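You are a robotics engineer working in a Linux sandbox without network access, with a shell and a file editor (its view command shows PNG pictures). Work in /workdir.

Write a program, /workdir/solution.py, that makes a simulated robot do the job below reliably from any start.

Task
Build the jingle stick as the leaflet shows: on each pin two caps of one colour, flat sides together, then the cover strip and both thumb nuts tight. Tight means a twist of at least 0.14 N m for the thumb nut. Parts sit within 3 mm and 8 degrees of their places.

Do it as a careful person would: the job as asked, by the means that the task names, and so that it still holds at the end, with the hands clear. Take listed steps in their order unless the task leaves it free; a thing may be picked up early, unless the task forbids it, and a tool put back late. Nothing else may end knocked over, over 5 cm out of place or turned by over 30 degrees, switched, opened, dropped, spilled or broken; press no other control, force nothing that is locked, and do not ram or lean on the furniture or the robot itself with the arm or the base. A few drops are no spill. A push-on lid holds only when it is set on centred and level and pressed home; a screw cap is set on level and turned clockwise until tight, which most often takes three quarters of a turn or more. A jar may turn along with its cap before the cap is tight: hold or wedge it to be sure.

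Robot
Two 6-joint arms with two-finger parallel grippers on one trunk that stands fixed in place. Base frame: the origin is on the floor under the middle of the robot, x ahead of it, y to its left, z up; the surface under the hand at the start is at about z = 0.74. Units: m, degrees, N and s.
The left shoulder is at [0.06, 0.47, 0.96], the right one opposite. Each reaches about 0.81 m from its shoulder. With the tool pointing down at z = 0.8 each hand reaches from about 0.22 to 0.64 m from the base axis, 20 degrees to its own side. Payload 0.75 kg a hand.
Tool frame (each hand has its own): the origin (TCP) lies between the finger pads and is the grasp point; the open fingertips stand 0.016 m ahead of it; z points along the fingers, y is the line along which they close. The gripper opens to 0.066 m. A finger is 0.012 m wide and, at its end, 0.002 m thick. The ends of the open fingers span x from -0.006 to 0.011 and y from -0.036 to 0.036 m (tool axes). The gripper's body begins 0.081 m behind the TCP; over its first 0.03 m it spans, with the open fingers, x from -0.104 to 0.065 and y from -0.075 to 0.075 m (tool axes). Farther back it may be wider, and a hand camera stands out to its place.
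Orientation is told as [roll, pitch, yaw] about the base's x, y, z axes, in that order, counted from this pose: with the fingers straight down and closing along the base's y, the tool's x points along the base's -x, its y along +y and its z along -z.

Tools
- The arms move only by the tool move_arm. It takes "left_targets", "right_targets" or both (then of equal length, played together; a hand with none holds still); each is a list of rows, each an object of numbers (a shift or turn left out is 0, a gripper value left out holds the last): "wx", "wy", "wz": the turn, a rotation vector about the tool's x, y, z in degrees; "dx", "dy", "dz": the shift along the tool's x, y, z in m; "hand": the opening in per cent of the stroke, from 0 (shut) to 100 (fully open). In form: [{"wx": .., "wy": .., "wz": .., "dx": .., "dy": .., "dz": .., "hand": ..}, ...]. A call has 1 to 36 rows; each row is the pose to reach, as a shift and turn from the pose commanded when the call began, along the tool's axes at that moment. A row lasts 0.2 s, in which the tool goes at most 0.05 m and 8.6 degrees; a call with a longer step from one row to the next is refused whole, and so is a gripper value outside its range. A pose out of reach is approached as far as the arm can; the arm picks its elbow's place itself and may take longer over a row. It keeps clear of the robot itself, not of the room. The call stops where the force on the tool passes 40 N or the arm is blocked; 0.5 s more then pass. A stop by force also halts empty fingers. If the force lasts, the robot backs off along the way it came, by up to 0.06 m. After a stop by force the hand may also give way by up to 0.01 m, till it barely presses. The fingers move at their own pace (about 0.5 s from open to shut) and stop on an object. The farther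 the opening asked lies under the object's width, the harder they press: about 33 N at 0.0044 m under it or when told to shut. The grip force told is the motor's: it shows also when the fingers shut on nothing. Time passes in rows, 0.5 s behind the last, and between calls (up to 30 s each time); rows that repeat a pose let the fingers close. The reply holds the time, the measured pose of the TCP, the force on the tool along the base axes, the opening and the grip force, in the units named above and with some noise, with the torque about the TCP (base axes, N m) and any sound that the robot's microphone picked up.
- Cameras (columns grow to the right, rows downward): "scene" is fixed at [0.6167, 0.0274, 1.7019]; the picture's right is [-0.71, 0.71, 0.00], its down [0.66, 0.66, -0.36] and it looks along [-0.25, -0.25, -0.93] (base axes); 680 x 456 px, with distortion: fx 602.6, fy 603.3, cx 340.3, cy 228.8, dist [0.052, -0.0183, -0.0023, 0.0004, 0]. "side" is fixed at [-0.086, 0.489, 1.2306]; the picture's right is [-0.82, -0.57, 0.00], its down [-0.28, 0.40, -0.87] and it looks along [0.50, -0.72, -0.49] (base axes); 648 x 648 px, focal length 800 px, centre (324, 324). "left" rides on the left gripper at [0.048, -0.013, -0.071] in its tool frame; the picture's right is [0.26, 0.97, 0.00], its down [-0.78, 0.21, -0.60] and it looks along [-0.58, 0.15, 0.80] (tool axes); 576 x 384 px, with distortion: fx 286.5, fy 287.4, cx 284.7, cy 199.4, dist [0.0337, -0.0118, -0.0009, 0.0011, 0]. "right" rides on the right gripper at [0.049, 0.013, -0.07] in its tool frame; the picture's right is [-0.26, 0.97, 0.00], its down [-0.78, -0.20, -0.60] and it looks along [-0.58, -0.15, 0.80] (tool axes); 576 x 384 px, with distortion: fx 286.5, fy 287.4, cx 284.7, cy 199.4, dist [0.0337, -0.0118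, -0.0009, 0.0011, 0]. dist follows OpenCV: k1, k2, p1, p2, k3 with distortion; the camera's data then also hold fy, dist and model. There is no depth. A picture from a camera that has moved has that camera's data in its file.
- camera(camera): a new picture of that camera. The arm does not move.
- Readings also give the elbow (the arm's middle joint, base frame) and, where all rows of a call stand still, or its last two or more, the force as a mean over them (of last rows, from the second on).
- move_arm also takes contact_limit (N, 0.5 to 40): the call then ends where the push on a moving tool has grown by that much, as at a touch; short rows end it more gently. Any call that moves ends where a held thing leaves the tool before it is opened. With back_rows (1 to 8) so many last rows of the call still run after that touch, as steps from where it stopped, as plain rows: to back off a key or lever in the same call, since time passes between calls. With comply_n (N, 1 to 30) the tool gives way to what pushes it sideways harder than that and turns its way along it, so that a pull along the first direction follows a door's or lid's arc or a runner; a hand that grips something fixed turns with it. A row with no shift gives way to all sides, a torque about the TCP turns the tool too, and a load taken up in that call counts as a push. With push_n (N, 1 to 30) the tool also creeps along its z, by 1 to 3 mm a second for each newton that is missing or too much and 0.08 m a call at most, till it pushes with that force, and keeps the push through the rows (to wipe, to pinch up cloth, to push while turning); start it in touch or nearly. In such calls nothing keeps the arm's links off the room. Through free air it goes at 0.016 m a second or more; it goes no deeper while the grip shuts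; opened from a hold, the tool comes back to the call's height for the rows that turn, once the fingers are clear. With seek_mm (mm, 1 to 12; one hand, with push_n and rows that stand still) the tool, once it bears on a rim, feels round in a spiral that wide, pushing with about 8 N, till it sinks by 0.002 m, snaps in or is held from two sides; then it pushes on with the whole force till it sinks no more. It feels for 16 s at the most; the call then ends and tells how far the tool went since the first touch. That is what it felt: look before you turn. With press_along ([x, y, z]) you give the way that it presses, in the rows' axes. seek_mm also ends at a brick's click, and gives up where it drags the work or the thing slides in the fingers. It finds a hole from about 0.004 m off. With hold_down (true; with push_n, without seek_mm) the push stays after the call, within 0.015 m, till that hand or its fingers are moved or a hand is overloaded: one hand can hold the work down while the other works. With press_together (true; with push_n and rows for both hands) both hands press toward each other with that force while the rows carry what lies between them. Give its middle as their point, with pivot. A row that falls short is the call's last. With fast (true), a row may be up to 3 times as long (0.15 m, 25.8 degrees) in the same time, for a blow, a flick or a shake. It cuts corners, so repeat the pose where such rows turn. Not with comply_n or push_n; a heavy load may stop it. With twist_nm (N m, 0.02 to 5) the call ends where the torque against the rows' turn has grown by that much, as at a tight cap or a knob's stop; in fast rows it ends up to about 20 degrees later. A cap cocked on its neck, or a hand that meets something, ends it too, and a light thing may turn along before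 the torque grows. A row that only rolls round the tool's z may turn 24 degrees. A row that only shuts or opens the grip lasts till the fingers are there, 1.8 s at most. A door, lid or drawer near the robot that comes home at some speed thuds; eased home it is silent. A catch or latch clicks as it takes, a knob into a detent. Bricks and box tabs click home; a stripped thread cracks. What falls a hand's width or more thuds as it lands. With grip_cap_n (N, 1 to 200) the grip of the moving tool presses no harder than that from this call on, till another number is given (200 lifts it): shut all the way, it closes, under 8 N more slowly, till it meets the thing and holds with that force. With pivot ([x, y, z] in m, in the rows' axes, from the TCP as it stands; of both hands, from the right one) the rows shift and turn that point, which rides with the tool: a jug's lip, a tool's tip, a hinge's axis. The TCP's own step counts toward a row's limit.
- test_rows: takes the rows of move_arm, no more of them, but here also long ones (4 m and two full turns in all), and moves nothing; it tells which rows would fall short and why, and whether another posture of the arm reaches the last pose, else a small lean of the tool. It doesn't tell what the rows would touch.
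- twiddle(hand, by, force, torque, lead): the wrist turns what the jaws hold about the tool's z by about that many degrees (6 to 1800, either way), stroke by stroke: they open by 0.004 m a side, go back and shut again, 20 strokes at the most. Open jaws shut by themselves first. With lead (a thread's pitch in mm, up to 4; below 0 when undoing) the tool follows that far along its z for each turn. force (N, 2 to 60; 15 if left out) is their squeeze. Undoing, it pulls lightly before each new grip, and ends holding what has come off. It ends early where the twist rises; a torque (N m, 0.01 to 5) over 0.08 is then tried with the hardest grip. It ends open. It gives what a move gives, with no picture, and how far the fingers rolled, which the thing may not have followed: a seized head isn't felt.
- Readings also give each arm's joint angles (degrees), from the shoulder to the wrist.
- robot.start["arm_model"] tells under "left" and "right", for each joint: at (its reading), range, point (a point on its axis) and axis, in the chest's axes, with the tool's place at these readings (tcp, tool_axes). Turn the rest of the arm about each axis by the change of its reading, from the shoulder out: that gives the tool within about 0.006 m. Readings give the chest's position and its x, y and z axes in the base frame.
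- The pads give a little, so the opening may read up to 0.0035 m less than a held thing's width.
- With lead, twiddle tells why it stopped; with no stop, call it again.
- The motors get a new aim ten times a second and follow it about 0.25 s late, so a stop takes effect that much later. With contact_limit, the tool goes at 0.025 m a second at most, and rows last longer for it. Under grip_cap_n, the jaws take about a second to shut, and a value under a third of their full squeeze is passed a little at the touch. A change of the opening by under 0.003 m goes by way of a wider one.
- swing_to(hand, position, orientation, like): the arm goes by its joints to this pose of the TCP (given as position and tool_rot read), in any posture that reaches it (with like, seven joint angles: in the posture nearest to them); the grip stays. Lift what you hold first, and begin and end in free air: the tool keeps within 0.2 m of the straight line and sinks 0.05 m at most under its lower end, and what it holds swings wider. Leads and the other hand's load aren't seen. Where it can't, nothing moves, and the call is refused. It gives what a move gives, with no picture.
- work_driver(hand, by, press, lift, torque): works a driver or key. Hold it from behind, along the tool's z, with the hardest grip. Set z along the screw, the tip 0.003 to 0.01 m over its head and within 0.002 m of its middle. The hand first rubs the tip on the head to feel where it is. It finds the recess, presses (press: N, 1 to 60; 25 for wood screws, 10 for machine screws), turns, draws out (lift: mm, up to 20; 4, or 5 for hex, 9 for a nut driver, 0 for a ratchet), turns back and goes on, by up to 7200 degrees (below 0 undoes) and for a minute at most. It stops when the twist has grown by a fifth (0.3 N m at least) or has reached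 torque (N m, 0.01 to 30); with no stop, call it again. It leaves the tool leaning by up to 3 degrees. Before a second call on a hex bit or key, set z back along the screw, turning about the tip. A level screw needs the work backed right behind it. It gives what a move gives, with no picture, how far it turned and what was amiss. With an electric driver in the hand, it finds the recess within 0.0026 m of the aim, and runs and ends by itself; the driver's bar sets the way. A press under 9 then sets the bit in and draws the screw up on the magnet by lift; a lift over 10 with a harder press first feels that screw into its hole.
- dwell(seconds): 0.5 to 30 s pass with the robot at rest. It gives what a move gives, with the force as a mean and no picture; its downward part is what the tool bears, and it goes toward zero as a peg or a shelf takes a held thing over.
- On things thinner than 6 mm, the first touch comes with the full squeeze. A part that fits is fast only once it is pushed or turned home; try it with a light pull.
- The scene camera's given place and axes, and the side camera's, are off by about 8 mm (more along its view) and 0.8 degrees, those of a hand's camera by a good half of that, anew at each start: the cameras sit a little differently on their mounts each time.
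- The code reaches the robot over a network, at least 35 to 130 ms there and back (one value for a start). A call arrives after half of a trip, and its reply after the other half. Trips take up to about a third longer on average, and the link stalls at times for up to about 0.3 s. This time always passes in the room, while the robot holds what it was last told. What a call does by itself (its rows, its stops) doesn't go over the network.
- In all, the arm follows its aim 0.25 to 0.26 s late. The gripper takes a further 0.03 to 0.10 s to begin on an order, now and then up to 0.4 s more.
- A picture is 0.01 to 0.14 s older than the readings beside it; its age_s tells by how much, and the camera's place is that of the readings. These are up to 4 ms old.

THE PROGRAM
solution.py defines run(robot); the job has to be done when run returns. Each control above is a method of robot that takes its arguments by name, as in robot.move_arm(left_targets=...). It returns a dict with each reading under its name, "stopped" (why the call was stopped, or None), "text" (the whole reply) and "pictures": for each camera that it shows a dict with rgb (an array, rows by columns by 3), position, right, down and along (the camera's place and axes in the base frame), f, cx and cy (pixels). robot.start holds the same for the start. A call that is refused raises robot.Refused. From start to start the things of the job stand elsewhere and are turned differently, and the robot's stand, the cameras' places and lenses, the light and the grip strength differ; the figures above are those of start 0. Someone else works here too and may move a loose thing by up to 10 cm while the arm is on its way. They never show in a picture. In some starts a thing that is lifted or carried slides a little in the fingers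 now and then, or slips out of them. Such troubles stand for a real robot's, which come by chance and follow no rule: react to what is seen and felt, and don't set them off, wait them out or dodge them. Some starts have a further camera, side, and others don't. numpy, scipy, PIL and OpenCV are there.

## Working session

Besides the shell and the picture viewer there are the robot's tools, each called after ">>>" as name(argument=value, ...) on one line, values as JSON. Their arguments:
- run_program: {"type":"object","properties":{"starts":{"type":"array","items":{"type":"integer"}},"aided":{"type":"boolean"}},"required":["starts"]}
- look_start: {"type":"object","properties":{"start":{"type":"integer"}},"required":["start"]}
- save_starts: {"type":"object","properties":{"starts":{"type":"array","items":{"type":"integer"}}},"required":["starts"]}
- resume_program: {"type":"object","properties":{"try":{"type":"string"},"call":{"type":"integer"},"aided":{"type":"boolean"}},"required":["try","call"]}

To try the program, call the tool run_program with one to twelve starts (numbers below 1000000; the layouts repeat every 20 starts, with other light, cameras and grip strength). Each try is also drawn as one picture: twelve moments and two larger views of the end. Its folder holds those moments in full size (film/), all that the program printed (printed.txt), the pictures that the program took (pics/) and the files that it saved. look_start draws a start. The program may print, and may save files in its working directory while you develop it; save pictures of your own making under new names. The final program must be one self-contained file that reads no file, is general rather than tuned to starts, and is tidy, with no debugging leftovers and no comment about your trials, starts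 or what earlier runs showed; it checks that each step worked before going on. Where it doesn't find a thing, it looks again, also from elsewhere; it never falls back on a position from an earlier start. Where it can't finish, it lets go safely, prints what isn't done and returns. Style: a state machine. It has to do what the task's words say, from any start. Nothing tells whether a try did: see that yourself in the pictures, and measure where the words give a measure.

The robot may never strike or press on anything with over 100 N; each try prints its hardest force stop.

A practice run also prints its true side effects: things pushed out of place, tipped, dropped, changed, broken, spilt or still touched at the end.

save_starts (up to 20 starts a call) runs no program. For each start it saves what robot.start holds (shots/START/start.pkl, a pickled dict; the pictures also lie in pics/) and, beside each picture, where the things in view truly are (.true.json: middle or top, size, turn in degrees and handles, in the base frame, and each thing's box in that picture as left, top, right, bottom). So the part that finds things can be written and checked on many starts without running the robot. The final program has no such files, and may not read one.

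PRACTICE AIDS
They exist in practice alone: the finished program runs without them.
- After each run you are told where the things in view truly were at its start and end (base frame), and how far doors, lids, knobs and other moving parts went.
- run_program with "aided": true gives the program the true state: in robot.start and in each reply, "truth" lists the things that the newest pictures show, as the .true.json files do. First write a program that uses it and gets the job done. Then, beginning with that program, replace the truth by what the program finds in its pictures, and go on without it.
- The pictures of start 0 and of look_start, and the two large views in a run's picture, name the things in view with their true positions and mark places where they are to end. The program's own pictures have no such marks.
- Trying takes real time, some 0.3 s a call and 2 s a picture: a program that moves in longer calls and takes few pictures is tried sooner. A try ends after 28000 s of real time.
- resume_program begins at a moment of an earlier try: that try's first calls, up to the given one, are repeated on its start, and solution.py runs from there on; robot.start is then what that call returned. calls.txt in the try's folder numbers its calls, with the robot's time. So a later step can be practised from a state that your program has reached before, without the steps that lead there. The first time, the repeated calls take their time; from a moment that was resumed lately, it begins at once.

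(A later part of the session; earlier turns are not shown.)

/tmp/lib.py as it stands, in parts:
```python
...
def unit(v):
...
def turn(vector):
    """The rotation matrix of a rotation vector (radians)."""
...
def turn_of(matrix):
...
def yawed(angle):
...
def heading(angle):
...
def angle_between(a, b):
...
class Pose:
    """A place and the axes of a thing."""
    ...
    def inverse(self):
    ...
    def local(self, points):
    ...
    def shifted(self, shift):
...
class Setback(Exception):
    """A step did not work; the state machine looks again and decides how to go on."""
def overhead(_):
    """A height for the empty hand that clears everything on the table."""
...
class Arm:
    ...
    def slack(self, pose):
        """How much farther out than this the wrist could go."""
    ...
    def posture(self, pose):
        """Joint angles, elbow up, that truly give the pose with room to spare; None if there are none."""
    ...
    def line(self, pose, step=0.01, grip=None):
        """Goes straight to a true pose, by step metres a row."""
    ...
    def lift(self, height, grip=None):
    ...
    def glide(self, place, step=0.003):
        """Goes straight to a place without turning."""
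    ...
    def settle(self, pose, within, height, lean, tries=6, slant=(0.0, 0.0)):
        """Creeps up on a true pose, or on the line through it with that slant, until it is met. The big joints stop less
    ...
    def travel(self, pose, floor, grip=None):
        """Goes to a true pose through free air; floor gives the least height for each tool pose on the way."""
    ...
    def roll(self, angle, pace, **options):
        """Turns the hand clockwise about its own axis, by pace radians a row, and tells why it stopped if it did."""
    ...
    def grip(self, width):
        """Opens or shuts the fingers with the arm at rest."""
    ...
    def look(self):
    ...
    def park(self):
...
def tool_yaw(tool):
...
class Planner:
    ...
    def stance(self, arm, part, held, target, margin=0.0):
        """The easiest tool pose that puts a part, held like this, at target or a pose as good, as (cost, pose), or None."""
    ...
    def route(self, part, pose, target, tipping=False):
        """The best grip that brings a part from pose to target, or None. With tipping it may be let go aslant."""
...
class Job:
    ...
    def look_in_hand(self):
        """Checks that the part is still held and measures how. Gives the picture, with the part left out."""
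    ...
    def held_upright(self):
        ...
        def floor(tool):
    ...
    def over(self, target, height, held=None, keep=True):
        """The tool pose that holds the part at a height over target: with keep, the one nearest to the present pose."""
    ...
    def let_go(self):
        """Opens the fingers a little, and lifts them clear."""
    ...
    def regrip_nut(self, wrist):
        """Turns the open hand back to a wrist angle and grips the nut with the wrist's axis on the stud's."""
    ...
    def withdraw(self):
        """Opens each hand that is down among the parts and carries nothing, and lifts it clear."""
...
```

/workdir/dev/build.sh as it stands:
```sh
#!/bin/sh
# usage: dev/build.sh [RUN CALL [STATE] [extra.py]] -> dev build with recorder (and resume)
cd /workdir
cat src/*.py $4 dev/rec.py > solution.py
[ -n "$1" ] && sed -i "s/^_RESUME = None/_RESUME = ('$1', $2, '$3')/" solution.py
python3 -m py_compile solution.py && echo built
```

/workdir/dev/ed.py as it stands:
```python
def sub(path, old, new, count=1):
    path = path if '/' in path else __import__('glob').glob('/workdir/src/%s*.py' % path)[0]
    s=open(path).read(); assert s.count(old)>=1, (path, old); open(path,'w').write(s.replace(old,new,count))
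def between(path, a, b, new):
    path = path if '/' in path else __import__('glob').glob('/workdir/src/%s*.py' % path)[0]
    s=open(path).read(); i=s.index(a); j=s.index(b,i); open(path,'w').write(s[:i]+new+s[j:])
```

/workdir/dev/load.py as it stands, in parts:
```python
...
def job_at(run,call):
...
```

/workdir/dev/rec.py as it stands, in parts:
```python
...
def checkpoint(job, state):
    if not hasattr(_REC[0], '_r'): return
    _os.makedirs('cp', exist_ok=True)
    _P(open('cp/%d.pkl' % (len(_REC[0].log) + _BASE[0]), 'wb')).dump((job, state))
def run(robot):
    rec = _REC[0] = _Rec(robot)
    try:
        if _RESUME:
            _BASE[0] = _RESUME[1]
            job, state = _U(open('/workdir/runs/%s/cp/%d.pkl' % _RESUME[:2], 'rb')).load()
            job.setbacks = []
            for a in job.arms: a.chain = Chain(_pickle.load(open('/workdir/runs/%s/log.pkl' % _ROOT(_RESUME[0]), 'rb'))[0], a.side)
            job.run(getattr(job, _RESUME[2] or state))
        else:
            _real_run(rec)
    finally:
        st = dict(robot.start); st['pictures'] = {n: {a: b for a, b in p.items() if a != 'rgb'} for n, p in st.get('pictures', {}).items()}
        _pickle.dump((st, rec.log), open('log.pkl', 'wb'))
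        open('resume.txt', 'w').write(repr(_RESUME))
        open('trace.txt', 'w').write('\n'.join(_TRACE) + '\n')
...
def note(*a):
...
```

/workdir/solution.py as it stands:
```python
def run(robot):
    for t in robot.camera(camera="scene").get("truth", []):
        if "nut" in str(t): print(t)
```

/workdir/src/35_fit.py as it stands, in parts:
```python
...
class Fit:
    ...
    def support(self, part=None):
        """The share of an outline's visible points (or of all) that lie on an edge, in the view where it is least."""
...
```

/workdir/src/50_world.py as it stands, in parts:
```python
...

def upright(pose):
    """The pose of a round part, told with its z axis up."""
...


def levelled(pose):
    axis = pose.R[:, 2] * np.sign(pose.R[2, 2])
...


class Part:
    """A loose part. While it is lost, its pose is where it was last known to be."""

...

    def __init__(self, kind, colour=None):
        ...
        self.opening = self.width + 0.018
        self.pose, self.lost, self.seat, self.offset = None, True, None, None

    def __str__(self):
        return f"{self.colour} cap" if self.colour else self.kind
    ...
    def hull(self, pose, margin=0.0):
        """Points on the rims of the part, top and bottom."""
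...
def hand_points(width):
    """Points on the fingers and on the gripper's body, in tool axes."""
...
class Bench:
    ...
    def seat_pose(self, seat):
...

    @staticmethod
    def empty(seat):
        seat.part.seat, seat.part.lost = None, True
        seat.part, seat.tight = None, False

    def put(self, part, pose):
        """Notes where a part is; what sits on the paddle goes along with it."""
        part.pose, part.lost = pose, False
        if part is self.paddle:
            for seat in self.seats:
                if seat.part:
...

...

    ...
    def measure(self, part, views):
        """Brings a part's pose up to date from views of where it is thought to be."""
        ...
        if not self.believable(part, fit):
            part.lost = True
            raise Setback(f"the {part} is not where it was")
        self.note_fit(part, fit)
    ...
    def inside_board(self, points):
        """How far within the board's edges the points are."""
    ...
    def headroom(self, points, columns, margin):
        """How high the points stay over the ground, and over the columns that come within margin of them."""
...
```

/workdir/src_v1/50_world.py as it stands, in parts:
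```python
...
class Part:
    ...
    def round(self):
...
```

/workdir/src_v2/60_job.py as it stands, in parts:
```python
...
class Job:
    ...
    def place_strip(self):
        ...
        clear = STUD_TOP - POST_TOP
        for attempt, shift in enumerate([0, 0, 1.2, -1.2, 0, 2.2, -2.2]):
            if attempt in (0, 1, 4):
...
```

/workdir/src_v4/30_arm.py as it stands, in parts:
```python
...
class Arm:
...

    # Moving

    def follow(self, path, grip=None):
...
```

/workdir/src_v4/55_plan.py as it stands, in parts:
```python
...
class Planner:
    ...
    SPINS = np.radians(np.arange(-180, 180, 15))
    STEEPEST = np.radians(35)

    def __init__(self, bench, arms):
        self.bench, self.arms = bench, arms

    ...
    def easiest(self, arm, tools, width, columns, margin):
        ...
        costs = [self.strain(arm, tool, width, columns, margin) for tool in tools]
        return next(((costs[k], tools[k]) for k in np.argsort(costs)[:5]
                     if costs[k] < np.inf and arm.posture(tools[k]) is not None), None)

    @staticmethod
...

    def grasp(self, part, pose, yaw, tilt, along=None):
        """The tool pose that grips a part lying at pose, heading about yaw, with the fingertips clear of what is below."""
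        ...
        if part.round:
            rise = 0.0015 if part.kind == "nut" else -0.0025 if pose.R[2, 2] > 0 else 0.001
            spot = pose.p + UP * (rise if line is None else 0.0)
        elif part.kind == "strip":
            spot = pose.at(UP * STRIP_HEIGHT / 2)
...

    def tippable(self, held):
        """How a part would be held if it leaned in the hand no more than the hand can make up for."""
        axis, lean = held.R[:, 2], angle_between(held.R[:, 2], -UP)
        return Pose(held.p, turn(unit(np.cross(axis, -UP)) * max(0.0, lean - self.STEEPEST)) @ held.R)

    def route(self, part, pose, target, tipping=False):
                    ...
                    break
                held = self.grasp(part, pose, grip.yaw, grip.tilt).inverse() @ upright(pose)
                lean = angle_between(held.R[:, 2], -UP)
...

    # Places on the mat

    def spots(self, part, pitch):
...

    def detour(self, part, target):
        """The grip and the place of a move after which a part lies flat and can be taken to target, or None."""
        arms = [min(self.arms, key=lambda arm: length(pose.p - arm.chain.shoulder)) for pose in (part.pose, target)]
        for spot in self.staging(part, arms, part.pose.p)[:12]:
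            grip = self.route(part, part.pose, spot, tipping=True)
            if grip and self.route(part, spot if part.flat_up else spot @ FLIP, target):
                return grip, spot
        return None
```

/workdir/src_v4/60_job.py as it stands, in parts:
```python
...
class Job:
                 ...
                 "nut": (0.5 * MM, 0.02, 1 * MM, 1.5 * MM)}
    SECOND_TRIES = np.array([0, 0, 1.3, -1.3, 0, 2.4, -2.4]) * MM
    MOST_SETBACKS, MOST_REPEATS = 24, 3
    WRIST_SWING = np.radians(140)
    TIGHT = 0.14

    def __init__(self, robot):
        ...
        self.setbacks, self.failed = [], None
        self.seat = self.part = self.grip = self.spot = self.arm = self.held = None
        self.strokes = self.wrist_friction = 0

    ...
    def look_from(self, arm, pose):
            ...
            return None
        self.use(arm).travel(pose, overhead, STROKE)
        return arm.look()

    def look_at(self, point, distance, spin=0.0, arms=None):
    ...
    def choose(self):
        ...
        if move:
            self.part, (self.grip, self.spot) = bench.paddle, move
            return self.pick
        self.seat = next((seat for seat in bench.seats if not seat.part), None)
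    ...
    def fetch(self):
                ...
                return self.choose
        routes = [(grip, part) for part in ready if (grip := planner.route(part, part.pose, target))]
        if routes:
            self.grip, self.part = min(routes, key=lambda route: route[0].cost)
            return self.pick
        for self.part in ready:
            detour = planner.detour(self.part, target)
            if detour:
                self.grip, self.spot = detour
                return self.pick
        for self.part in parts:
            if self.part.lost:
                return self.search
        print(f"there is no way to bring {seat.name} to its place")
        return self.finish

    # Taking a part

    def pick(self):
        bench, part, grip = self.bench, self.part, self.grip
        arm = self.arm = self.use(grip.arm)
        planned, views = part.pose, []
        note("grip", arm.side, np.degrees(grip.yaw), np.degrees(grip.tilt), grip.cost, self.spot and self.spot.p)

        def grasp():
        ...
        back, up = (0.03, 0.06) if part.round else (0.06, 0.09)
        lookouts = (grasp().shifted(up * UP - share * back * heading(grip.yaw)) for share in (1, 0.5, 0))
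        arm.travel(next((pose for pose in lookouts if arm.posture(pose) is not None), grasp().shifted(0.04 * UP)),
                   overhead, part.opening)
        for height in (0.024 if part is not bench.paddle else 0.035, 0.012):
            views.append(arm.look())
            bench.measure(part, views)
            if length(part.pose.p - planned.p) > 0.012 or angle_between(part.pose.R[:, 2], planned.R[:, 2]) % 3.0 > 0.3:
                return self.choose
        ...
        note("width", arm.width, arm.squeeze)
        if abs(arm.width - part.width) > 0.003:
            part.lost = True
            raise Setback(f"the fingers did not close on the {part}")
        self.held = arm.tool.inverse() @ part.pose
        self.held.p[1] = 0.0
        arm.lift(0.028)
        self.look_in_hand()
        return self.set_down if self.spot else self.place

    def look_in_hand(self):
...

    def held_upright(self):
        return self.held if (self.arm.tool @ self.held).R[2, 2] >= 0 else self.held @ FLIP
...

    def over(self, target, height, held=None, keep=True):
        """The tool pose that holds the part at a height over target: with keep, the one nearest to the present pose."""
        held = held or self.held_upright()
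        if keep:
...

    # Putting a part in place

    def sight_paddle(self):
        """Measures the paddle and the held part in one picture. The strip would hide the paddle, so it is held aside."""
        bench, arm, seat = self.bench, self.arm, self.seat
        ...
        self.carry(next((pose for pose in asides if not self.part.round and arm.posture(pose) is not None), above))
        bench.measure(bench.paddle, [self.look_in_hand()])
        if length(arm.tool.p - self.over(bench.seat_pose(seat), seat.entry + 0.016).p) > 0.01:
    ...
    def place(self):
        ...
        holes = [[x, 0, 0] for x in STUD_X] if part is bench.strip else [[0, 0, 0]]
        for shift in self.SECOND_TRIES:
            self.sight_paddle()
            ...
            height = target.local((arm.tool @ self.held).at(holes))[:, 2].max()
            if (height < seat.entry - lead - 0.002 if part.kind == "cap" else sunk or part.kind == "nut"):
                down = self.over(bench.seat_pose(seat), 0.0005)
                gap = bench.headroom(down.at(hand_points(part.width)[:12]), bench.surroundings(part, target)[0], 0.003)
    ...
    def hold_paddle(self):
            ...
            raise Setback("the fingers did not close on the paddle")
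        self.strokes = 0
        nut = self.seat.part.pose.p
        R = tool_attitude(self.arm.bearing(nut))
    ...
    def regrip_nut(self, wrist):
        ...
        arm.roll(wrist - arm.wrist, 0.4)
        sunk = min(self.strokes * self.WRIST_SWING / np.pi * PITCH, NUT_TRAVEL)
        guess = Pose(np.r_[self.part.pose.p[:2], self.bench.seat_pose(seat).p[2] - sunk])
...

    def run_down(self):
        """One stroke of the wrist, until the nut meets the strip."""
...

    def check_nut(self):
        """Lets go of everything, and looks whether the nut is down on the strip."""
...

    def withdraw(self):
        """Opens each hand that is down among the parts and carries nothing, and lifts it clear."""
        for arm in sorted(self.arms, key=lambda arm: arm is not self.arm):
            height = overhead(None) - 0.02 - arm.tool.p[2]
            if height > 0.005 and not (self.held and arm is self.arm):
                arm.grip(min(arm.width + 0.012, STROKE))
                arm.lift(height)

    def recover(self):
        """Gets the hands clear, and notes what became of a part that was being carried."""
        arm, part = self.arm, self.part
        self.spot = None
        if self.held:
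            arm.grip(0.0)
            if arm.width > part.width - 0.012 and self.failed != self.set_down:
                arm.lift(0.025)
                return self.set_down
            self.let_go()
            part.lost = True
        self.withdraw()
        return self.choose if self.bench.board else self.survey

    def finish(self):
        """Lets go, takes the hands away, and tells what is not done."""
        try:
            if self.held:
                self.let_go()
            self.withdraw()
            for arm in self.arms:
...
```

View /workdir/v/a.png

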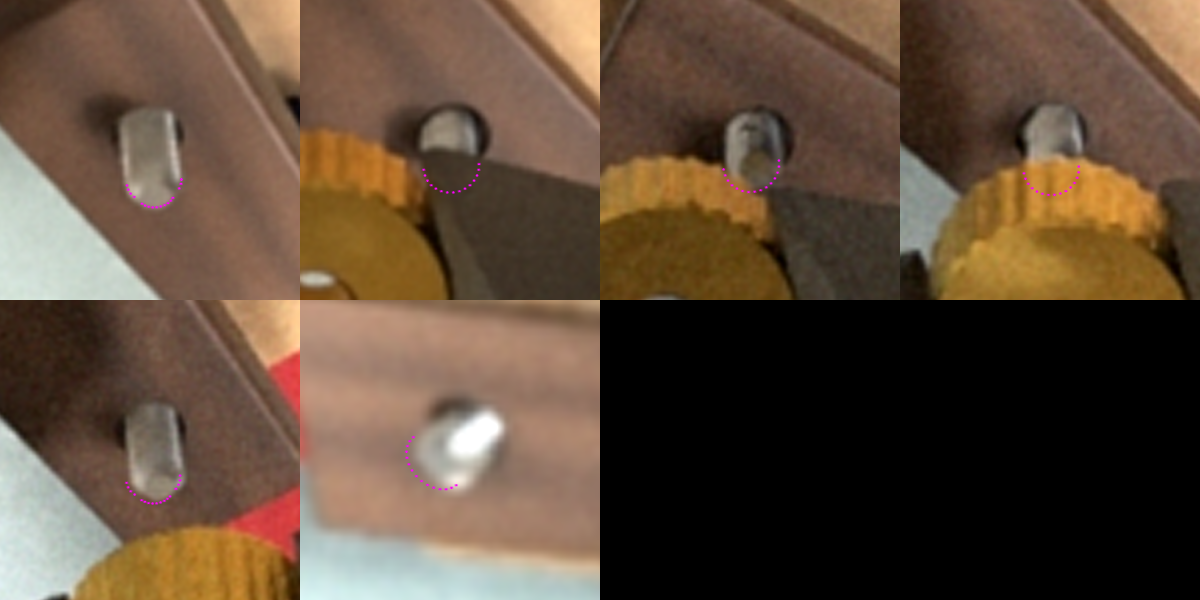

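```bash
cd /workdir; cat > /tmp/a.py <<'E'
import sys,os; sys.path.insert(0,'/workdir/dev')
from load import *
job=job_at('025_start0',446); L,R=job.arms; b=job.bench
np.set_printoptions(precision=0,suppress=True)
for M in ([.36,0,.9],[.42,0,.9],[.42,0,.96],[.48,0,.92]):
  for a in job.arms:
    for rho in range(-180,180,45):
        Rm=turn([np.pi/2*-a.sign,0,0])@yawed(np.radians(rho))@HAND_DOWN
        t=Pose(np.array(M)-Rm@[0,0,.012],Rm); q=a.posture(t)
        pts=t.at(hand_points(.04))
        if q is not None: print(M,a.side,rho,Rm[:,2].round(),Rm[:,0].round(1).tolist(),np.degrees(q),'low %.3f'%pts[:,2].min(),'slack %.3f'%a.slack(t))
E
python3 /tmp/a.py
```

```text
[0.36, 0, 0.9] left -90 [ 0. -1. -0.] [-0.0, 0.0, -1.0] [  41.   39.  108.  126.   68. -154.] low 0.828 slack 0.200
[0.36, 0, 0.9] left -45 [ 0. -1. -0.] [-0.7, 0.0, -0.7] [  41.   39.  108.  126.   68. -109.] low 0.801 slack 0.200
[0.36, 0, 0.9] left 0 [ 0. -1. -0.] [-1.0, 0.0, 0.0] [ 41.  39. 108. 126.  68. -64.] low 0.825 slack 0.200
[0.36, 0, 0.9] left 45 [ 0. -1. -0.] [-0.7, -0.0, 0.7] [ 41.  39. 108. 126.  68. -19.] low 0.773 slack 0.200
[0.36, 0, 0.9] left 90 [ 0. -1. -0.] [-0.0, -0.0, 1.0] [ 41.  39. 108. 126.  68.  26.] low 0.796 slack 0.200
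[0.36, 0, 0.9] left 135 [ 0. -1. -0.] [0.7, -0.0, 0.7] [ 41.  39. 108. 126.  68.  71.] low 0.773 slack 0.200
[0.36, 0, 0.9] right -180 [ 0.  1. -0.] [1.0, 0.0, 0.0] [ 41.  39. 109. 123.  68. 115.] low 0.825 slack 0.200
[0.36, 0, 0.9] right -135 [ 0.  1. -0.] [0.7, 0.0, 0.7] [ 41.  39. 109. 123.  68.  70.] low 0.773 slack 0.200
[0.36, 0, 0.9] right -90 [ 0.  1. -0.] [-0.0, 0.0, 1.0] [ 41.  39. 109. 123.  68.  25.] low 0.796 slack 0.200
[0.36, 0, 0.9] right -45 [ 0.  1. -0.] [-0.7, 0.0, 0.7] [ 41.  39. 109. 123.  68. -20.] low 0.773 slack 0.200
[0.36, 0, 0.9] right 0 [ 0.  1. -0.] [-1.0, 0.0, 0.0] [ 41.  39. 109. 123.  68. -65.] low 0.825 slack 0.200
[0.36, 0, 0.9] right 45 [ 0.  1. -0.] [-0.7, -0.0, -0.7] [  41.   39.  109.  123.   68. -110.] low 0.801 slack 0.200
[0.36, 0, 0.9] right 90 [ 0.  1. -0.] [-0.0, -0.0, -1.0] [  41.   39.  109.  123.   68. -155.] low 0.828 slack 0.200
[0.42, 0, 0.9] left -90 [ 0. -1. -0.] [-0.0, 0.0, -1.0] [  36.   44.   96.  119.   66. -146.] low 0.828 slack 0.153
[0.42, 0, 0.9] left -45 [ 0. -1. -0.] [-0.7, 0.0, -0.7] [  36.   44.   96.  119.   66. -101.] low 0.801 slack 0.153
[0.42, 0, 0.9] left 0 [ 0. -1. -0.] [-1.0, 0.0, 0.0] [ 36.  44.  96. 119.  66. -56.] low 0.825 slack 0.153
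[0.42, 0, 0.9] left 45 [ 0. -1. -0.] [-0.7, -0.0, 0.7] [ 36.  44.  96. 119.  66. -11.] low 0.773 slack 0.153
[0.42, 0, 0.9] left 90 [ 0. -1. -0.] [-0.0, -0.0, 1.0] [ 36.  44.  96. 119.  66.  34.] low 0.796 slack 0.153
[0.42, 0, 0.9] left 135 [ 0. -1. -0.] [0.7, -0.0, 0.7] [ 36.  44.  96. 119.  66.  79.] low 0.773 slack 0.153
[0.42, 0, 0.9] right -180 [ 0.  1. -0.] [1.0, 0.0, 0.0] [ 36.  44.  96. 116.  67. 123.] low 0.825 slack 0.153
[0.42, 0, 0.9] right -135 [ 0.  1. -0.] [0.7, 0.0, 0.7] [ 36.  44.  96. 116.  67.  78.] low 0.773 slack 0.153
[0.42, 0, 0.9] right -90 [ 0.  1. -0.] [-0.0, 0.0, 1.0] [ 36.  44.  96. 116.  67.  33.] low 0.796 slack 0.153
[0.42, 0, 0.9] right -45 [ 0.  1. -0.] [-0.7, 0.0, 0.7] [ 36.  44.  96. 116.  67. -12.] low 0.773 slack 0.153
[0.42, 0, 0.9] right 0 [ 0.  1. -0.] [-1.0, 0.0, 0.0] [ 36.  44.  96. 116.  67. -57.] low 0.825 slack 0.153
[0.42, 0, 0.9] right 45 [ 0.  1. -0.] [-0.7, -0.0, -0.7] [  36.   44.   96.  116.   67. -102.] low 0.801 slack 0.153
[0.42, 0, 0.9] right 90 [ 0.  1. -0.] [-0.0, -0.0, -1.0] [  36.   44.   96.  116.   67. -147.] low 0.828 slack 0.153
[0.42, 0, 0.96] left -90 [ 0. -1. -0.] [-0.0, 0.0, -1.0] [  36.   36.   97.  116.   63. -139.] low 0.888 slack 0.157
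[0.42, 0, 0.96] left -45 [ 0. -1. -0.] [-0.7, 0.0, -0.7] [ 36.  36.  97. 116.  63. -94.] low 0.861 slack 0.157
[0.42, 0, 0.96] left 0 [ 0. -1. -0.] [-1.0, 0.0, 0.0] [ 36.  36.  97. 116.  63. -49.] low 0.885 slack 0.157
[0.42, 0, 0.96] left 45 [ 0. -1. -0.] [-0.7, -0.0, 0.7] [ 36.  36.  97. 116.  63.  -4.] low 0.833 slack 0.157
[0.42, 0, 0.96] left 90 [ 0. -1. -0.] [-0.0, -0.0, 1.0] [ 36.  36.  97. 116.  63.  41.] low 0.856 slack 0.157
[0.42, 0, 0.96] left 135 [ 0. -1. -0.] [0.7, -0.0, 0.7] [ 36.  36.  97. 116.  63.  86.] low 0.833 slack 0.157
[0.42, 0, 0.96] right -180 [ 0.  1. -0.] [1.0, 0.0, 0.0] [ 36.  36.  97. 113.  64. 130.] low 0.885 slack 0.157
[0.42, 0, 0.96] right -135 [ 0.  1. -0.] [0.7, 0.0, 0.7] [ 36.  36.  97. 113.  64.  85.] low 0.833 slack 0.157
[0.42, 0, 0.96] right -90 [ 0.  1. -0.] [-0.0, 0.0, 1.0] [ 36.  36.  97. 113.  64.  40.] low 0.856 slack 0.157
[0.42, 0, 0.96] right -45 [ 0.  1. -0.] [-0.7, 0.0, 0.7] [ 36.  36.  97. 113.  64.  -5.] low 0.833 slack 0.157
[0.42, 0, 0.96] right 0 [ 0.  1. -0.] [-1.0, 0.0, 0.0] [ 36.  36.  97. 113.  64. -50.] low 0.885 slack 0.157
[0.42, 0, 0.96] right 45 [ 0.  1. -0.] [-0.7, -0.0, -0.7] [ 36.  36.  97. 113.  64. -95.] low 0.861 slack 0.157
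[0.42, 0, 0.96] right 90 [ 0.  1. -0.] [-0.0, -0.0, -1.0] [  36.   36.   97.  113.   64. -140.] low 0.888 slack 0.157
[0.48, 0, 0.92] left -90 [ 0. -1. -0.] [-0.0, 0.0, -1.0] [  32.   48.   82.  112.   64. -134.] low 0.848 slack 0.105
[0.48, 0, 0.92] left -45 [ 0. -1. -0.] [-0.7, 0.0, -0.7] [ 32.  48.  82. 112.  64. -89.] low 0.821 slack 0.105
[0.48, 0, 0.92] left 0 [ 0. -1. -0.] [-1.0, 0.0, 0.0] [ 32.  49.  82. 112.  65. -44.] low 0.845 slack 0.105
[0.48, 0, 0.92] left 45 [ 0. -1. -0.] [-0.7, -0.0, 0.7] [ 32.  49.  82. 112.  65.   1.] low 0.793 slack 0.105
[0.48, 0, 0.92] left 90 [ 0. -1. -0.] [-0.0, -0.0, 1.0] [ 32.  49.  82. 112.  65.  46.] low 0.816 slack 0.105
[0.48, 0, 0.92] left 135 [ 0. -1. -0.] [0.7, -0.0, 0.7] [ 32.  49.  82. 112.  64.  91.] low 0.793 slack 0.105
[0.48, 0, 0.92] right -180 [ 0.  1. -0.] [1.0, 0.0, 0.0] [ 32.  48.  82. 109.  65. 135.] low 0.845 slack 0.105
[0.48, 0, 0.92] right -135 [ 0.  1. -0.] [0.7, 0.0, 0.7] [ 32.  48.  82. 109.  65.  90.] low 0.793 slack 0.105
[0.48, 0, 0.92] right -90 [ 0.  1. -0.] [-0.0, 0.0, 1.0] [ 32.  48.  82. 109.  65.  45.] low 0.816 slack 0.105
[0.48, 0, 0.92] right -45 [ 0.  1. -0.] [-0.7, 0.0, 0.7] [ 32.  48.  82. 109.  65.  -0.] low 0.793 slack 0.105
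[0.48, 0, 0.92] right 0 [ 0.  1. -0.] [-1.0, 0.0, 0.0] [ 32.  48.  82. 109.  65. -45.] low 0.845 slack 0.105
[0.48, 0, 0.92] right 45 [ 0.  1. -0.] [-0.7, -0.0, -0.7] [ 32.  48.  82. 109.  65. -90.] low 0.821 slack 0.105
[0.48, 0, 0.92] right 90 [ 0.  1. -0.] [-0.0, -0.0, -1.0] [  32.   48.   82.  109.   65. -135.] low 0.848 slack 0.105
```

```bash
cd /workdir; PYTHONPATH=dev python3 - <<'E'
from ed import *
# world
between('50','def upright(pose):','def levelled','''def palm_up(held):
    """The pose of a part in a hand, told with its z axis on the side of the palm."""
    return held if held.R[2, 2] <= 0 else held @ FLIP


''')
sub('50','''While it is lost, its pose is where it was last known to be."""''','''While it is lost or in a hand, its pose is where it last lay. views are close pictures of it there."""''')
sub('50','''self.offset = None, True, None, None
''','''self.offset = None, True, None, None
        self.views = []
''')
sub('50','''            part.lost = True
            raise Setback(f"the {part} is not where it was")''','''            part.lost, part.views = True, []
            raise Setback(f"the {part} is not where it was")''')
# planner
sub('55','''        return next(((costs[k], tools[k]) for k in np.argsort(costs)[:5]
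                     if costs[k] < np.inf and arm.posture(tools[k]) is not None), None)
''','''        return next(((costs[k], tools[k]) for k in np.argsort(costs)[:5] if costs[k] < np.inf
                     and all(arm.posture(tools[k].shifted(height * UP)) is not None for height in (0.0, 0.045))), None)
''')
sub('55','''    def grasp(self, part, pose, yaw, tilt, along=None):''','''    @staticmethod
    def rise(part, flat_up):
        """How far above its middle a round part is gripped."""
        return 0.0015 if part.kind == "nut" else -0.0025 if flat_up else 0.001

    def grasp(self, part, pose, yaw, tilt, along=None):''')
sub('55','''            rise = 0.0015 if part.kind == "nut" else -0.0025 if pose.R[2, 2] > 0 else 0.001
            spot = pose.p + UP * (rise if line is None else 0.0)
''','''            spot = pose.p + UP * (self.rise(part, pose.R[2, 2] > 0) if line is None else 0.0)
''')
sub('55','self.grasp(part, pose, grip.yaw, grip.tilt).inverse() @ upright(pose)','palm_up(self.grasp(part, pose, grip.yaw, grip.tilt).inverse() @ pose)')
sub('55','''    def tippable(self, held):
        """How a part would be held if it leaned in the hand no more than the hand can make up for."""
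        axis, lean = held.R[:, 2], angle_between(held.R[:, 2], -UP)
        return Pose(held.p, turn(unit(np.cross(axis, -UP)) * max(0.0, lean - self.STEEPEST)) @ held.R)
''','''    @staticmethod
    def righting(held, spare=0.0):
        """The turn, in tool axes, that brings a held part's axis to within spare of the hand's."""
        return turn(unit(np.cross(held.R[:, 2], -UP)) * max(0.0, angle_between(held.R[:, 2], -UP) - spare))

    def tippable(self, held):
        """How a part would be held if it leaned in the hand no more than the hand can make up for."""
        return Pose(held.p, self.righting(held, self.STEEPEST) @ held.R)
''')
sub('55','''    # Places on the mat
''','''    # Passing a part from hand to hand, with the tools level and facing each other

    def offer(self, arm, held):
        """The tool pose in which an arm holds a round part out to the other."""
        R = turn([-arm.sign * np.pi / 2, 0.0, 0.0]) @ HAND_DOWN @ self.righting(held)
        return Pose(self.MEETING - R @ held.p, R)

    def reception(self, arm, part, pose):
        """The tool pose that grips an offered part, with the fingers crosswise to those that hold it."""
        R = turn([-arm.sign * np.pi / 2, 0.0, 0.0]) @ yawed(arm.sign * np.pi / 2) @ HAND_DOWN
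        return Pose(pose.p - R @ (self.PAD + UP * self.rise(part, pose.R[:, 2] @ R[:, 2] < 0)), R)

    # Places on the mat
''')
sub('55','''    STEEPEST = np.radians(35)
''','''    STEEPEST = np.radians(35)
    MEETING = np.array([0.4, 0.0, MAT_Z + 0.2])
    AWKWARD = 2.9
''')
between('55','    def detour(self, part, target):','        arms = [min(','''    def detour(self, part, target, most):
        """The grip and the place of a move after which a part lies flat and costs less than most to take to target."""
''')
sub('55','''            if grip and self.route(part, spot if part.flat_up else spot @ FLIP, target):
''','''            onward = grip and self.route(part, spot if part.flat_up else spot @ FLIP, target)
            if onward and onward.cost < most:
''')
# job
sub('60','self.strokes = self.wrist_friction = 0','self.turns = self.wrist_friction = 0')
sub('60','''        self.seat = self.part = self.grip = self.spot = self.arm = self.held = None
''','''        self.seat = self.part = self.grip = self.spot = self.arm = self.held = self.errand = None
''')
sub('60','''            self.part, (self.grip, self.spot) = bench.paddle, move
''','''            self.part, (self.grip, self.spot), self.errand = bench.paddle, move, self.set_down
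''')
between('60','        routes = [(grip, part) for part in ready','    # Taking a part','''        routes = [(grip, part) for part in ready if (grip := planner.route(part, part.pose, target))]
        direct = min(routes, key=lambda route: route[0].cost, default=None)
        cost = direct[0].cost if direct else np.inf
        for self.part in ready if cost > planner.AWKWARD else []:
            detour = planner.detour(self.part, target, cost - 1.2)
            if detour:
                (self.grip, self.spot), self.errand = detour, self.set_down
                return self.pick
        if direct:
            (self.grip, self.part), self.errand = direct, self.place
            return self.pick
        for self.part in parts:
            if self.part.lost:
                return self.search
        grips = [(grip, part) for part in parts if part not in ready
                 for arm in self.arms for grip in planner.grips(arm, part, part.pose)]
        if grips:
            (self.grip, self.part), self.errand = min(grips, key=lambda option: option[0].cost), self.turn_over
            return self.pick
        print(f"there is no way to bring {seat.name} to its place")
        return self.finish

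''')
sub('60','''        planned, views = part.pose, []
''','''        planned = part.pose
''')
sub('60','''        lookouts = (grasp().shifted(up * UP - share * back * heading(grip.yaw)) for share in (1, 0.5, 0))
        arm.travel(next((pose for pose in lookouts if arm.posture(pose) is not None), grasp().shifted(0.04 * UP)),
                   overhead, part.opening)
''','''        lookouts = [grasp().shifted(up * UP - share * back * heading(grip.yaw)) for share in (1, 0.5, 0)]
        arm.travel(arm.first_reachable(lookouts, grasp().shifted(0.045 * UP)), overhead, part.opening)
''')
sub('30','''    # Moving
''','''    def first_reachable(self, poses, otherwise):
        return next((pose for pose in poses if self.posture(pose) is not None), otherwise)

    # Moving
''')
sub('60','''            views.append(arm.look())
            bench.measure(part, views)
            if length''','''            part.views = part.views[-2:] + [arm.look()]
            bench.measure(part, part.views)
            if length''')
sub('60','''        if abs(arm.width - part.width) > 0.003:
            part.lost = True
            raise Setback(f"the fingers did not close on the {part}")
        self.held = arm.tool.inverse() @ part.pose
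        self.held.p[1] = 0.0
        arm.lift(0.028)
        self.look_in_hand()
        return self.set_down if self.spot else self.place
''','''        part.lost, part.views = True, []
        self.take_hold(arm, part.pose)
        arm.lift(0.028)
        self.look_in_hand()
        return self.errand

    def take_hold(self, arm, pose):
        """Notes that an arm's shut fingers hold the part, which had this pose, if they do."""
        if abs(arm.width - self.part.width) > 0.003:
            raise Setback(f"the fingers did not close on the {self.part}")
        self.arm, self.held = arm, arm.tool.inverse() @ pose
        self.held.p[1] = 0.0
''')
between('60','    def held_upright(self):','    def over(','''    def floor(self, points, spare=None):
        """For a hand with these points, a function that gives the least height at which it passes over everything."""
        bench, columns = self.bench, self.bench.columns(spare)

        def least_height(tool):
            beyond = bench.inside_board(tool.p[None])[0] < 0
            return tool.p[2] + (0.05 if beyond else 0.016) - bench.headroom(tool.at(points), columns, 0.02)

        return least_height

    def carry(self, pose):
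        """Carries the held part low, but over everything on the way."""
        points = np.concatenate([self.part.hull(self.held), hand_points(self.part.width)])
        self.arm.travel(pose, self.floor(points, self.part))

''')
for _ in range(3): sub('60','self.held_upright()','palm_up(self.held)')
sub('60','''    # Putting a part in place
''','''    def turn_over(self):
        """Passes a round part to the other hand, which grips it from the far side and so holds it the other way up."""
        giver, part = self.arm, self.part
        taker = next(arm for arm in self.arms if arm is not giver)
        taker.park()
        self.carry(self.planner.offer(giver, palm_up(self.held)))
        pose, views = giver.tool @ self.held, []

        def approach(gap):
            tool = self.planner.reception(taker, part, pose)
            return tool.shifted(-gap * tool.R[:, 2])

        taker.travel(approach(0.07), self.floor(hand_points(STROKE)), part.opening)
        for gap in (0.03, 0.015):
            views.append(taker.look())
            fit = Fit(part.outlines, pose, views, (0.005, 0.005, 0.005, 0.06, 0.06, 0.06), 0.008)
            note("offered", (fit.pose.p - pose.p) / MM, np.degrees(turn_of(fit.pose.R @ pose.R.T)), fit.met, fit.shown, fit.error[:3] / MM)
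            if fit.support() < 0.45:
                raise Setback(f"the {part} does not show in the other hand")
            pose = fit.pose
            taker.line(approach(gap), 0.006)
        taker.settle(approach(0.015), 1.5 * MM, 1.5 * MM, 0.02)
        taker.line(approach(0.0), 0.004)
        taker.settle(approach(0.0), 1.0 * MM, 1.2 * MM, 0.02, 4)
        taker.grip(0.0)
        note("taken", approach(0).local(taker.tool.p) / MM, taker.width, taker.squeeze, taker.force)
        self.take_hold(taker, pose)
        self.withdraw()
        self.look_in_hand()
        reaches = self.planner.stance(taker, part, palm_up(self.held), self.bench.seat_pose(self.seat), 0.03)
        return self.place if reaches else self.set_down

    # Putting a part in place
''')
between('60','        """Measures the paddle and the held part in one picture.','        bench.measure(bench.paddle, [self.look_in_hand()])','''        """Measures the paddle and the held part in one picture, with the part held aside where it would hide too much."""
        bench, arm, seat = self.bench, self.arm, self.seat
        above = self.over(bench.seat_pose(seat), seat.entry + 0.016, keep=False)
        ahead, inward = heading(tool_yaw(above)), heading(tool_yaw(above) - arm.sign * np.pi / 2)
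        self.carry(arm.first_reachable([above.shifted(a * ahead + b * inward) for a, b in self.ASIDE[seat.kind]], above))
''')
sub('60','''    SECOND_TRIES =''','''    ASIDE = {"cap": (), "strip": ((-0.09, 0.045), (-0.09, -0.045)), "nut": ((0.02, 0.0), (0.0, 0.025), (0.0, -0.025))}
    SECOND_TRIES =''')
sub('60','for shift in self.SECOND_TRIES:','for attempt, shift in enumerate(self.SECOND_TRIES):')
sub('60','''            if (height < seat.entry - lead - 0.002 if part.kind == "cap" else sunk or part.kind == "nut"):
''','''            threaded = {"cap": height < seat.entry - 0.004, "strip": sunk, "nut": height < seat.entry - 0.0005 or attempt > 1}
            if threaded[part.kind]:
''')
sub('60','self.strokes = 0\n','self.turns = 0.0\n')
sub('60','min(self.strokes * self.WRIST_SWING / np.pi * PITCH, NUT_TRAVEL)','min(self.turns * PITCH, NUT_TRAVEL)')
between('60','    def run_down(self):','    def check_nut','''    def turn_nut(self, angle, pace, **options):
        before = self.arm.wrist
        stopped = self.arm.roll(angle, pace, **options)
        self.turns += (self.arm.wrist - before) / (2 * np.pi)
        return stopped

    def run_down(self):
        """One stroke of the wrist, until the nut meets the strip."""
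        self.regrip_nut(-self.WRIST_SWING)
        stopped = self.turn_nut(2 * self.WRIST_SWING, 0.25, twist_nm=0.12)
        note("stroke", self.turns, np.degrees(self.arm.q[5]), self.arm.twist, self.arm.force, self.arm.width)
        return self.tighten if stopped or self.turns > self.MOST_TURNS else self.run_down

    def tighten(self):
        """Turns on in small steps until the twist is well beyond what is asked."""
        arm, twists = self.arm, [0.0]
        self.regrip_nut(min(arm.wrist, 0.0))
        while len(twists) < 20 and min(twists[-2:]) < 1.6 * self.TIGHT:
            self.turn_nut(np.radians(4), 0.1)
            twists.append(arm.twist - self.wrist_friction)
        note("twists", np.array(twists), arm.width)
        if sorted(twists)[-2] > 1.3 * self.TIGHT:
            return self.check_nut
        if self.turns > self.MOST_TURNS and np.mean(twists[-6:]) < 0.45 * self.TIGHT:
            return self.take_off
        if self.turns > 1.5 * self.MOST_TURNS:
            raise Setback(f"{self.seat.name} does not get tight")
        return self.run_down

    def take_off(self):
        """Lifts off a nut that spins without catching the thread, to try it the other way up."""
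        print(f"{self.seat.name} does not catch the thread")
        self.take_hold(self.arm, self.part.pose)
        self.bench.empty(self.seat)
        self.arm.lift(0.028)
        self.look_in_hand()
        self.withdraw()
        return self.turn_over

''')
sub('60','''    TIGHT = 0.14
''','''    TIGHT, MOST_TURNS = 0.14, NUT_TRAVEL / PITCH + 2
''')
between('60','    def withdraw(self):','    def finish','''    def withdraw(self):
        """Opens each hand that carries nothing and is down among the parts or faces the other, and takes it away."""
        for arm in sorted(self.arms, key=lambda arm: arm is not self.arm):
            height, facing = overhead(None) - 0.02 - arm.tool.p[2], arm.tool.R[2, 2] > -0.5
            if (facing or height > 0.005) and not (self.held and arm is self.arm):
                arm.grip(min(arm.width + 0.012, STROKE))
                if facing:
                    arm.glide(arm.tool.at([0.0, 0.0, -0.06]), 0.006)
                    arm.park()
                else:
                    arm.lift(height)

    def recover(self):
        """Gets the hands clear, and notes what became of a part that was being carried."""
        arm, part = self.arm, self.part
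        self.spot = None
        self.withdraw()
        if self.held:
            arm.grip(0.0)
            if arm.width > part.width - 0.012 and self.failed != self.set_down:
                arm.lift(0.025)
                return self.set_down
            self.let_go()
            part.lost = True
            self.withdraw()
        return self.choose if self.bench.board else self.survey

''')
sub('60','''        held = self.planner.tippable(palm_up(self.held))
''','''        self.use(arm)
        held = self.planner.tippable(palm_up(self.held))
''')
sub('60','''        for attempt, shift in enumerate''','''        self.use(arm)
        for attempt, shift in enumerate''')
sub('/workdir/dev/rec.py','''            job.setbacks = []
''','''            job.setbacks = []
            for p in job.bench.loose + [job.bench.paddle]: p.__dict__.setdefault('views', [])
            job.__dict__.setdefault('turns', 0.0); job.__dict__.setdefault('errand', job.place)
            globals().get('_patch', lambda job: 0)(job)
''')
sub('/workdir/dev/rec.py',"    _os.makedirs('cp', exist_ok=True)\n","    _os.makedirs('cp', exist_ok=True)\n    if any(p.views for p in job.bench.loose + [job.bench.paddle]): return\n")
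E
grep -n "upright(\|strokes" src/*.py; ls runs/025_start0/cp | sort -n | tr '\n' ' ' | cut -c1-700; cat dev/t4.py | head -50
```

```text
0.pkl 55.pkl 65.pkl 71.pkl 73.pkl 82.pkl 92.pkl 95.pkl 105.pkl 117.pkl 120.pkl 132.pkl 141.pkl 142.pkl 154.pkl 165.pkl 168.pkl 177.pkl 189.pkl 192.pkl 202.pkl 211.pkl 214.pkl 226.pkl 237.pkl 240.pkl 250.pkl 260.pkl 263.pkl 274.pkl 286.pkl 289.pkl 303.pkl 314.pkl 317.pkl 327.pkl 334.pkl 337.pkl 349.pkl 356.pkl 359.pkl 361.pkl 363.pkl 377.pkl 385.pkl 388.pkl 399.pkl 411.pkl 414.pkl 416.pkl 418.pkl 431.pkl 443.pkl 446.pkl 460.pkl 468.pkl 476.pkl 484.pkl 495.pkl 506.pkl 517.pkl 528.pkl 539.pkl 554.pkl 563.pkl 575.pkl 586.pkl 596.pkl 604.pkl 614.pkl 625.pkl 635.pkl 645.pkl 656.pkl 666.pkl 677.pkl 706.pkl 714.pkl 742.pkl 751.pkl 780.pkl 788.pkl 814.pkl 824.pkl 853.pkl 863.pkl 892.pkl 903.pkl 932.p
# offline: plans for all layouts from the truth
from load import *
import time,glob
G['note']=lambda *a:None
def bench_of(s):
    st=pickle.load(open(f'/workdir/shots/{s}/start.pkl','rb'))
    class R: start=st
    job=Job(R); b=job.bench; T={}
    for f in glob.glob(f'/workdir/shots/{s}/pics/*.true.json'):
        for t in json.load(open(f))['things']: T[(t['name'],tuple(np.round(t['centre'],3)))]=t
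    for t in T.values():
        c,yaw,n=np.array(t['centre']),np.radians(t.get('yaw',0)),t['name']
        if 'board' in n: b.board=Pose([*c[:2],MAT_Z],yawed(yaw+np.pi/2))
        elif 'paddle' in n: b.put(b.paddle,Pose(np.r_[c[:2],MAT_Z]-0.057*heading(yaw),yawed(yaw)))
        elif 'strip' in n: b.put(b.strip,Pose(c-UP*.003,yawed(yaw)))
        elif 'cap' in n or 'nut' in n:
            part=next(p for p in b.loose if p.lost and (p.kind=='nut' if 'nut' in n else p.colour==n.split()[0]))
            tilt=np.radians(t.get('tilt',0)); b.put(part,Pose(c,turn([tilt+(np.pi if 'cap' in n else 0),0,0])))
    b.note_pedestals(); return job
if __name__=='__main__':
  for s in map(int,sys.argv[1:]):
    job=bench_of(s); b,pl=job.bench,job.planner; t=time.time(); out=[]
    print(s,'lost',[str(p) for p in b.loose if p.lost],'slack %.3f'%pl.turners(b.paddle.pose)[1],end=' ')
    for k in range(30):
        st=job.choose()
        if st==job.fetch: st=st()
        if st!=job.pick: out.append(st.__name__); break
        g=job.grip; out.append('%s%s%d/%.1f'%(str(job.part)[0] if job.part.kind=='cap' else job.part.kind,g.arm.side[0].upper(),round(np.degrees(g.tilt)),g.cost))
        if job.spot:
            out[-1]+='->(%.3f %.3f %d)'%(*job.spot.p[:2],np.degrees(job.spot.yaw)); b.put(job.part,job.spot if job.part.flat_up else job.spot@FLIP)
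            if job.part is b.paddle: out[-1]+='s%.3f'%pl.turners(job.spot)[1]
        else: b.fill(job.seat,job.part,b.seat_pose(job.seat))
    print(' '.join(out),'%.0fs'%(time.time()-t),flush=True)
```

```bash
cd /workdir; (cd dev; python3 t4.py 0 2 4 6 8 13 2>&1 | cut -c1-330); cat > /tmp/x.py <<'E'

def _patch(job):
    job.bench.seats[-2].tight = True
    job.MOST_TURNS = 0.5
    old = Job.turn_over
    def turn_over(self):
        self.__dict__.pop('MOST_TURNS', None)
        return old(self)
    Job.turn_over = turn_over
E
dev/build.sh 025_start0 446 choose /tmp/x.py
```

```text
0 lost [] slack -0.098 paddleR0/0.4->(0.270 -0.115 90)s0.077 bR16/1.6 bR0/0.0 yL8/1.1->(0.390 0.005 0) yR8/1.2 gR0/0.0 rR0/0.0 yR0/0.0 gL8/2.0 rL8/0.7 stripR0/0.2 nutR0/0.0 nutL-34/8.4->(0.330 -0.015 0) nutR0/0.0 hold_paddle 5s
2 lost [] slack -0.121 paddleR0/0.5->(0.285 -0.113 89)s0.072 bR16/1.6 bR0/0.0 yL8/1.5->(0.407 0.005 0) yR8/1.5 gR0/0.0 rR0/0.0 yR0/0.0 gL22/2.0 rL8/1.1 stripR0/0.2 nutR0/0.0 nutL22/2.3 hold_paddle 5s
4 lost [] slack -0.087 paddleR0/1.5->(0.455 -0.025 -90)s0.045 bL8/1.3 bR28/2.9 yL22/2.0 gR8/1.2 rR0/0.4 yR22/2.1 gR16/1.4 rR8/0.8 stripR16/2.3 nutR0/0.2->(0.255 -0.045 0) nutL8/0.9 nutR0/0.3 hold_paddle 6s
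6 lost [] slack -0.035 paddleL34/5.2->(0.500 0.005 -89)s0.024 bL16/1.5 bR8/0.7->(0.299 0.041 0) bL16/1.4 yL22/2.3 gR28/2.5 rR16/1.9 yR34/3.3 gR28/2.9 rR28/2.4 stripR28/4.2 nutL8/0.9 nutR8/1.3 hold_paddle 35s
8 lost [] slack 0.005 paddleR16/3.3->(0.435 -0.035 -90)s0.052 bL8/1.1 bR22/2.4 yL22/1.9 gR8/0.7 rR0/0.0 yR16/1.4 gL28/2.9 rL0/0.0->(0.305 0.005 0) rR0/0.0 stripR8/1.6 nutL-8/1.7 nutR0/0.0 hold_paddle 5s
13 lost [] slack 0.100 bL0/0.0 bR28/2.7 yL0/0.2 gR8/1.0 rR0/0.0 yR16/1.9 gL8/1.1 rL22/2.0 stripL8/0.9 nutL0/1.5 nutR0/0.0 hold_paddle 4s
built
```

>>> resume_program(try="025_start0", call=446)

```text
start 0: the program ran to its end; ended at 1085 s after 174 calls; force stops 0; side effects: none; picture: runs/027_start0/film.png
truly, at the start (base frame, m): jingle paddle middle [0.423, -0.179, 0.772], turned 97.0 degrees; blue jingle cap middle [0.349, 0.04, 0.76], turned 90.0 degrees; blue jingle cap middle [0.426, -0.475, 0.76], turned 90.0 degrees; yellow jingle cap middle [0.424, 0.11, 0.76], turned 90.0 degrees; yellow jingle cap middle [0.351, -0.35, 0.76], turned 90.0 degrees; green jingle cap middle [0.351, -0.415, 0.76], turned 90.0 degrees; green jingle cap middle [0.349, 0.11, 0.76], turned 90.0 degrees; red jingle cap middle [0.351, -0.48, 0.76], turned 90.0 degrees; red jingle cap middle [0.424, 0.04, 0.76], turned 90.0 degrees; cover strip middle [0.345, -0.145, 0.76], turned -90.0 degrees; thumb nut middle [0.301, 0.194, 0.75], turned 177.0 degrees; thumb nut middle [0.279, -0.475, 0.754], turned 6.0 degrees; jingle stick project board middle [0.39, -0.175, 0.751], turned -90.0 degrees
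truly, at the end (base frame, m): jingle paddle middle [0.272, -0.081, 0.772], turned 89.0 degrees; blue jingle cap middle [0.271, -0.203, 0.766], turned 120.0 degrees; blue jingle cap middle [0.271, -0.204, 0.772], turned 152.0 degrees; yellow jingle cap middle [0.272, -0.159, 0.766], turned 0.0 degrees; yellow jingle cap middle [0.272, -0.16, 0.772], turned 120.0 degrees; green jingle cap middle [0.273, -0.115, 0.766], turned 135.0 degrees; green jingle cap middle [0.272, -0.115, 0.772], turned 46.0 degrees; red jingle cap middle [0.272, -0.071, 0.766], turned 173.0 degrees; red jingle cap middle [0.273, -0.071, 0.772], turned 75.0 degrees; cover strip middle [0.271, -0.138, 0.783], turned -91.0 degrees; thumb nut middle [0.272, -0.03, 0.792], turned 107.0 degrees; thumb nut middle [0.27, -0.246, 0.796], turned 46.0 degrees; teal t-shirt middle [0.61, -0.678, 0.776], its own corners (two of the hem, then the upper outer ends) [[0.605, -0.599, 0.745], [0.613, -0.671, 0.745], [0.511, -0.727, 0.745], [0.686, -0.623, 0.745]], the middle of its top edge [0.587, -0.762, 0.749], 20% lying open; shirt basket middle [0.6, -0.674, 0.765], turned -180.0 degrees; jingle stick project board middle [0.39, -0.175, 0.751], turned -90.0 degrees
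the thumb nut at the handle does not catch the thread
The jingle stick is built.
```

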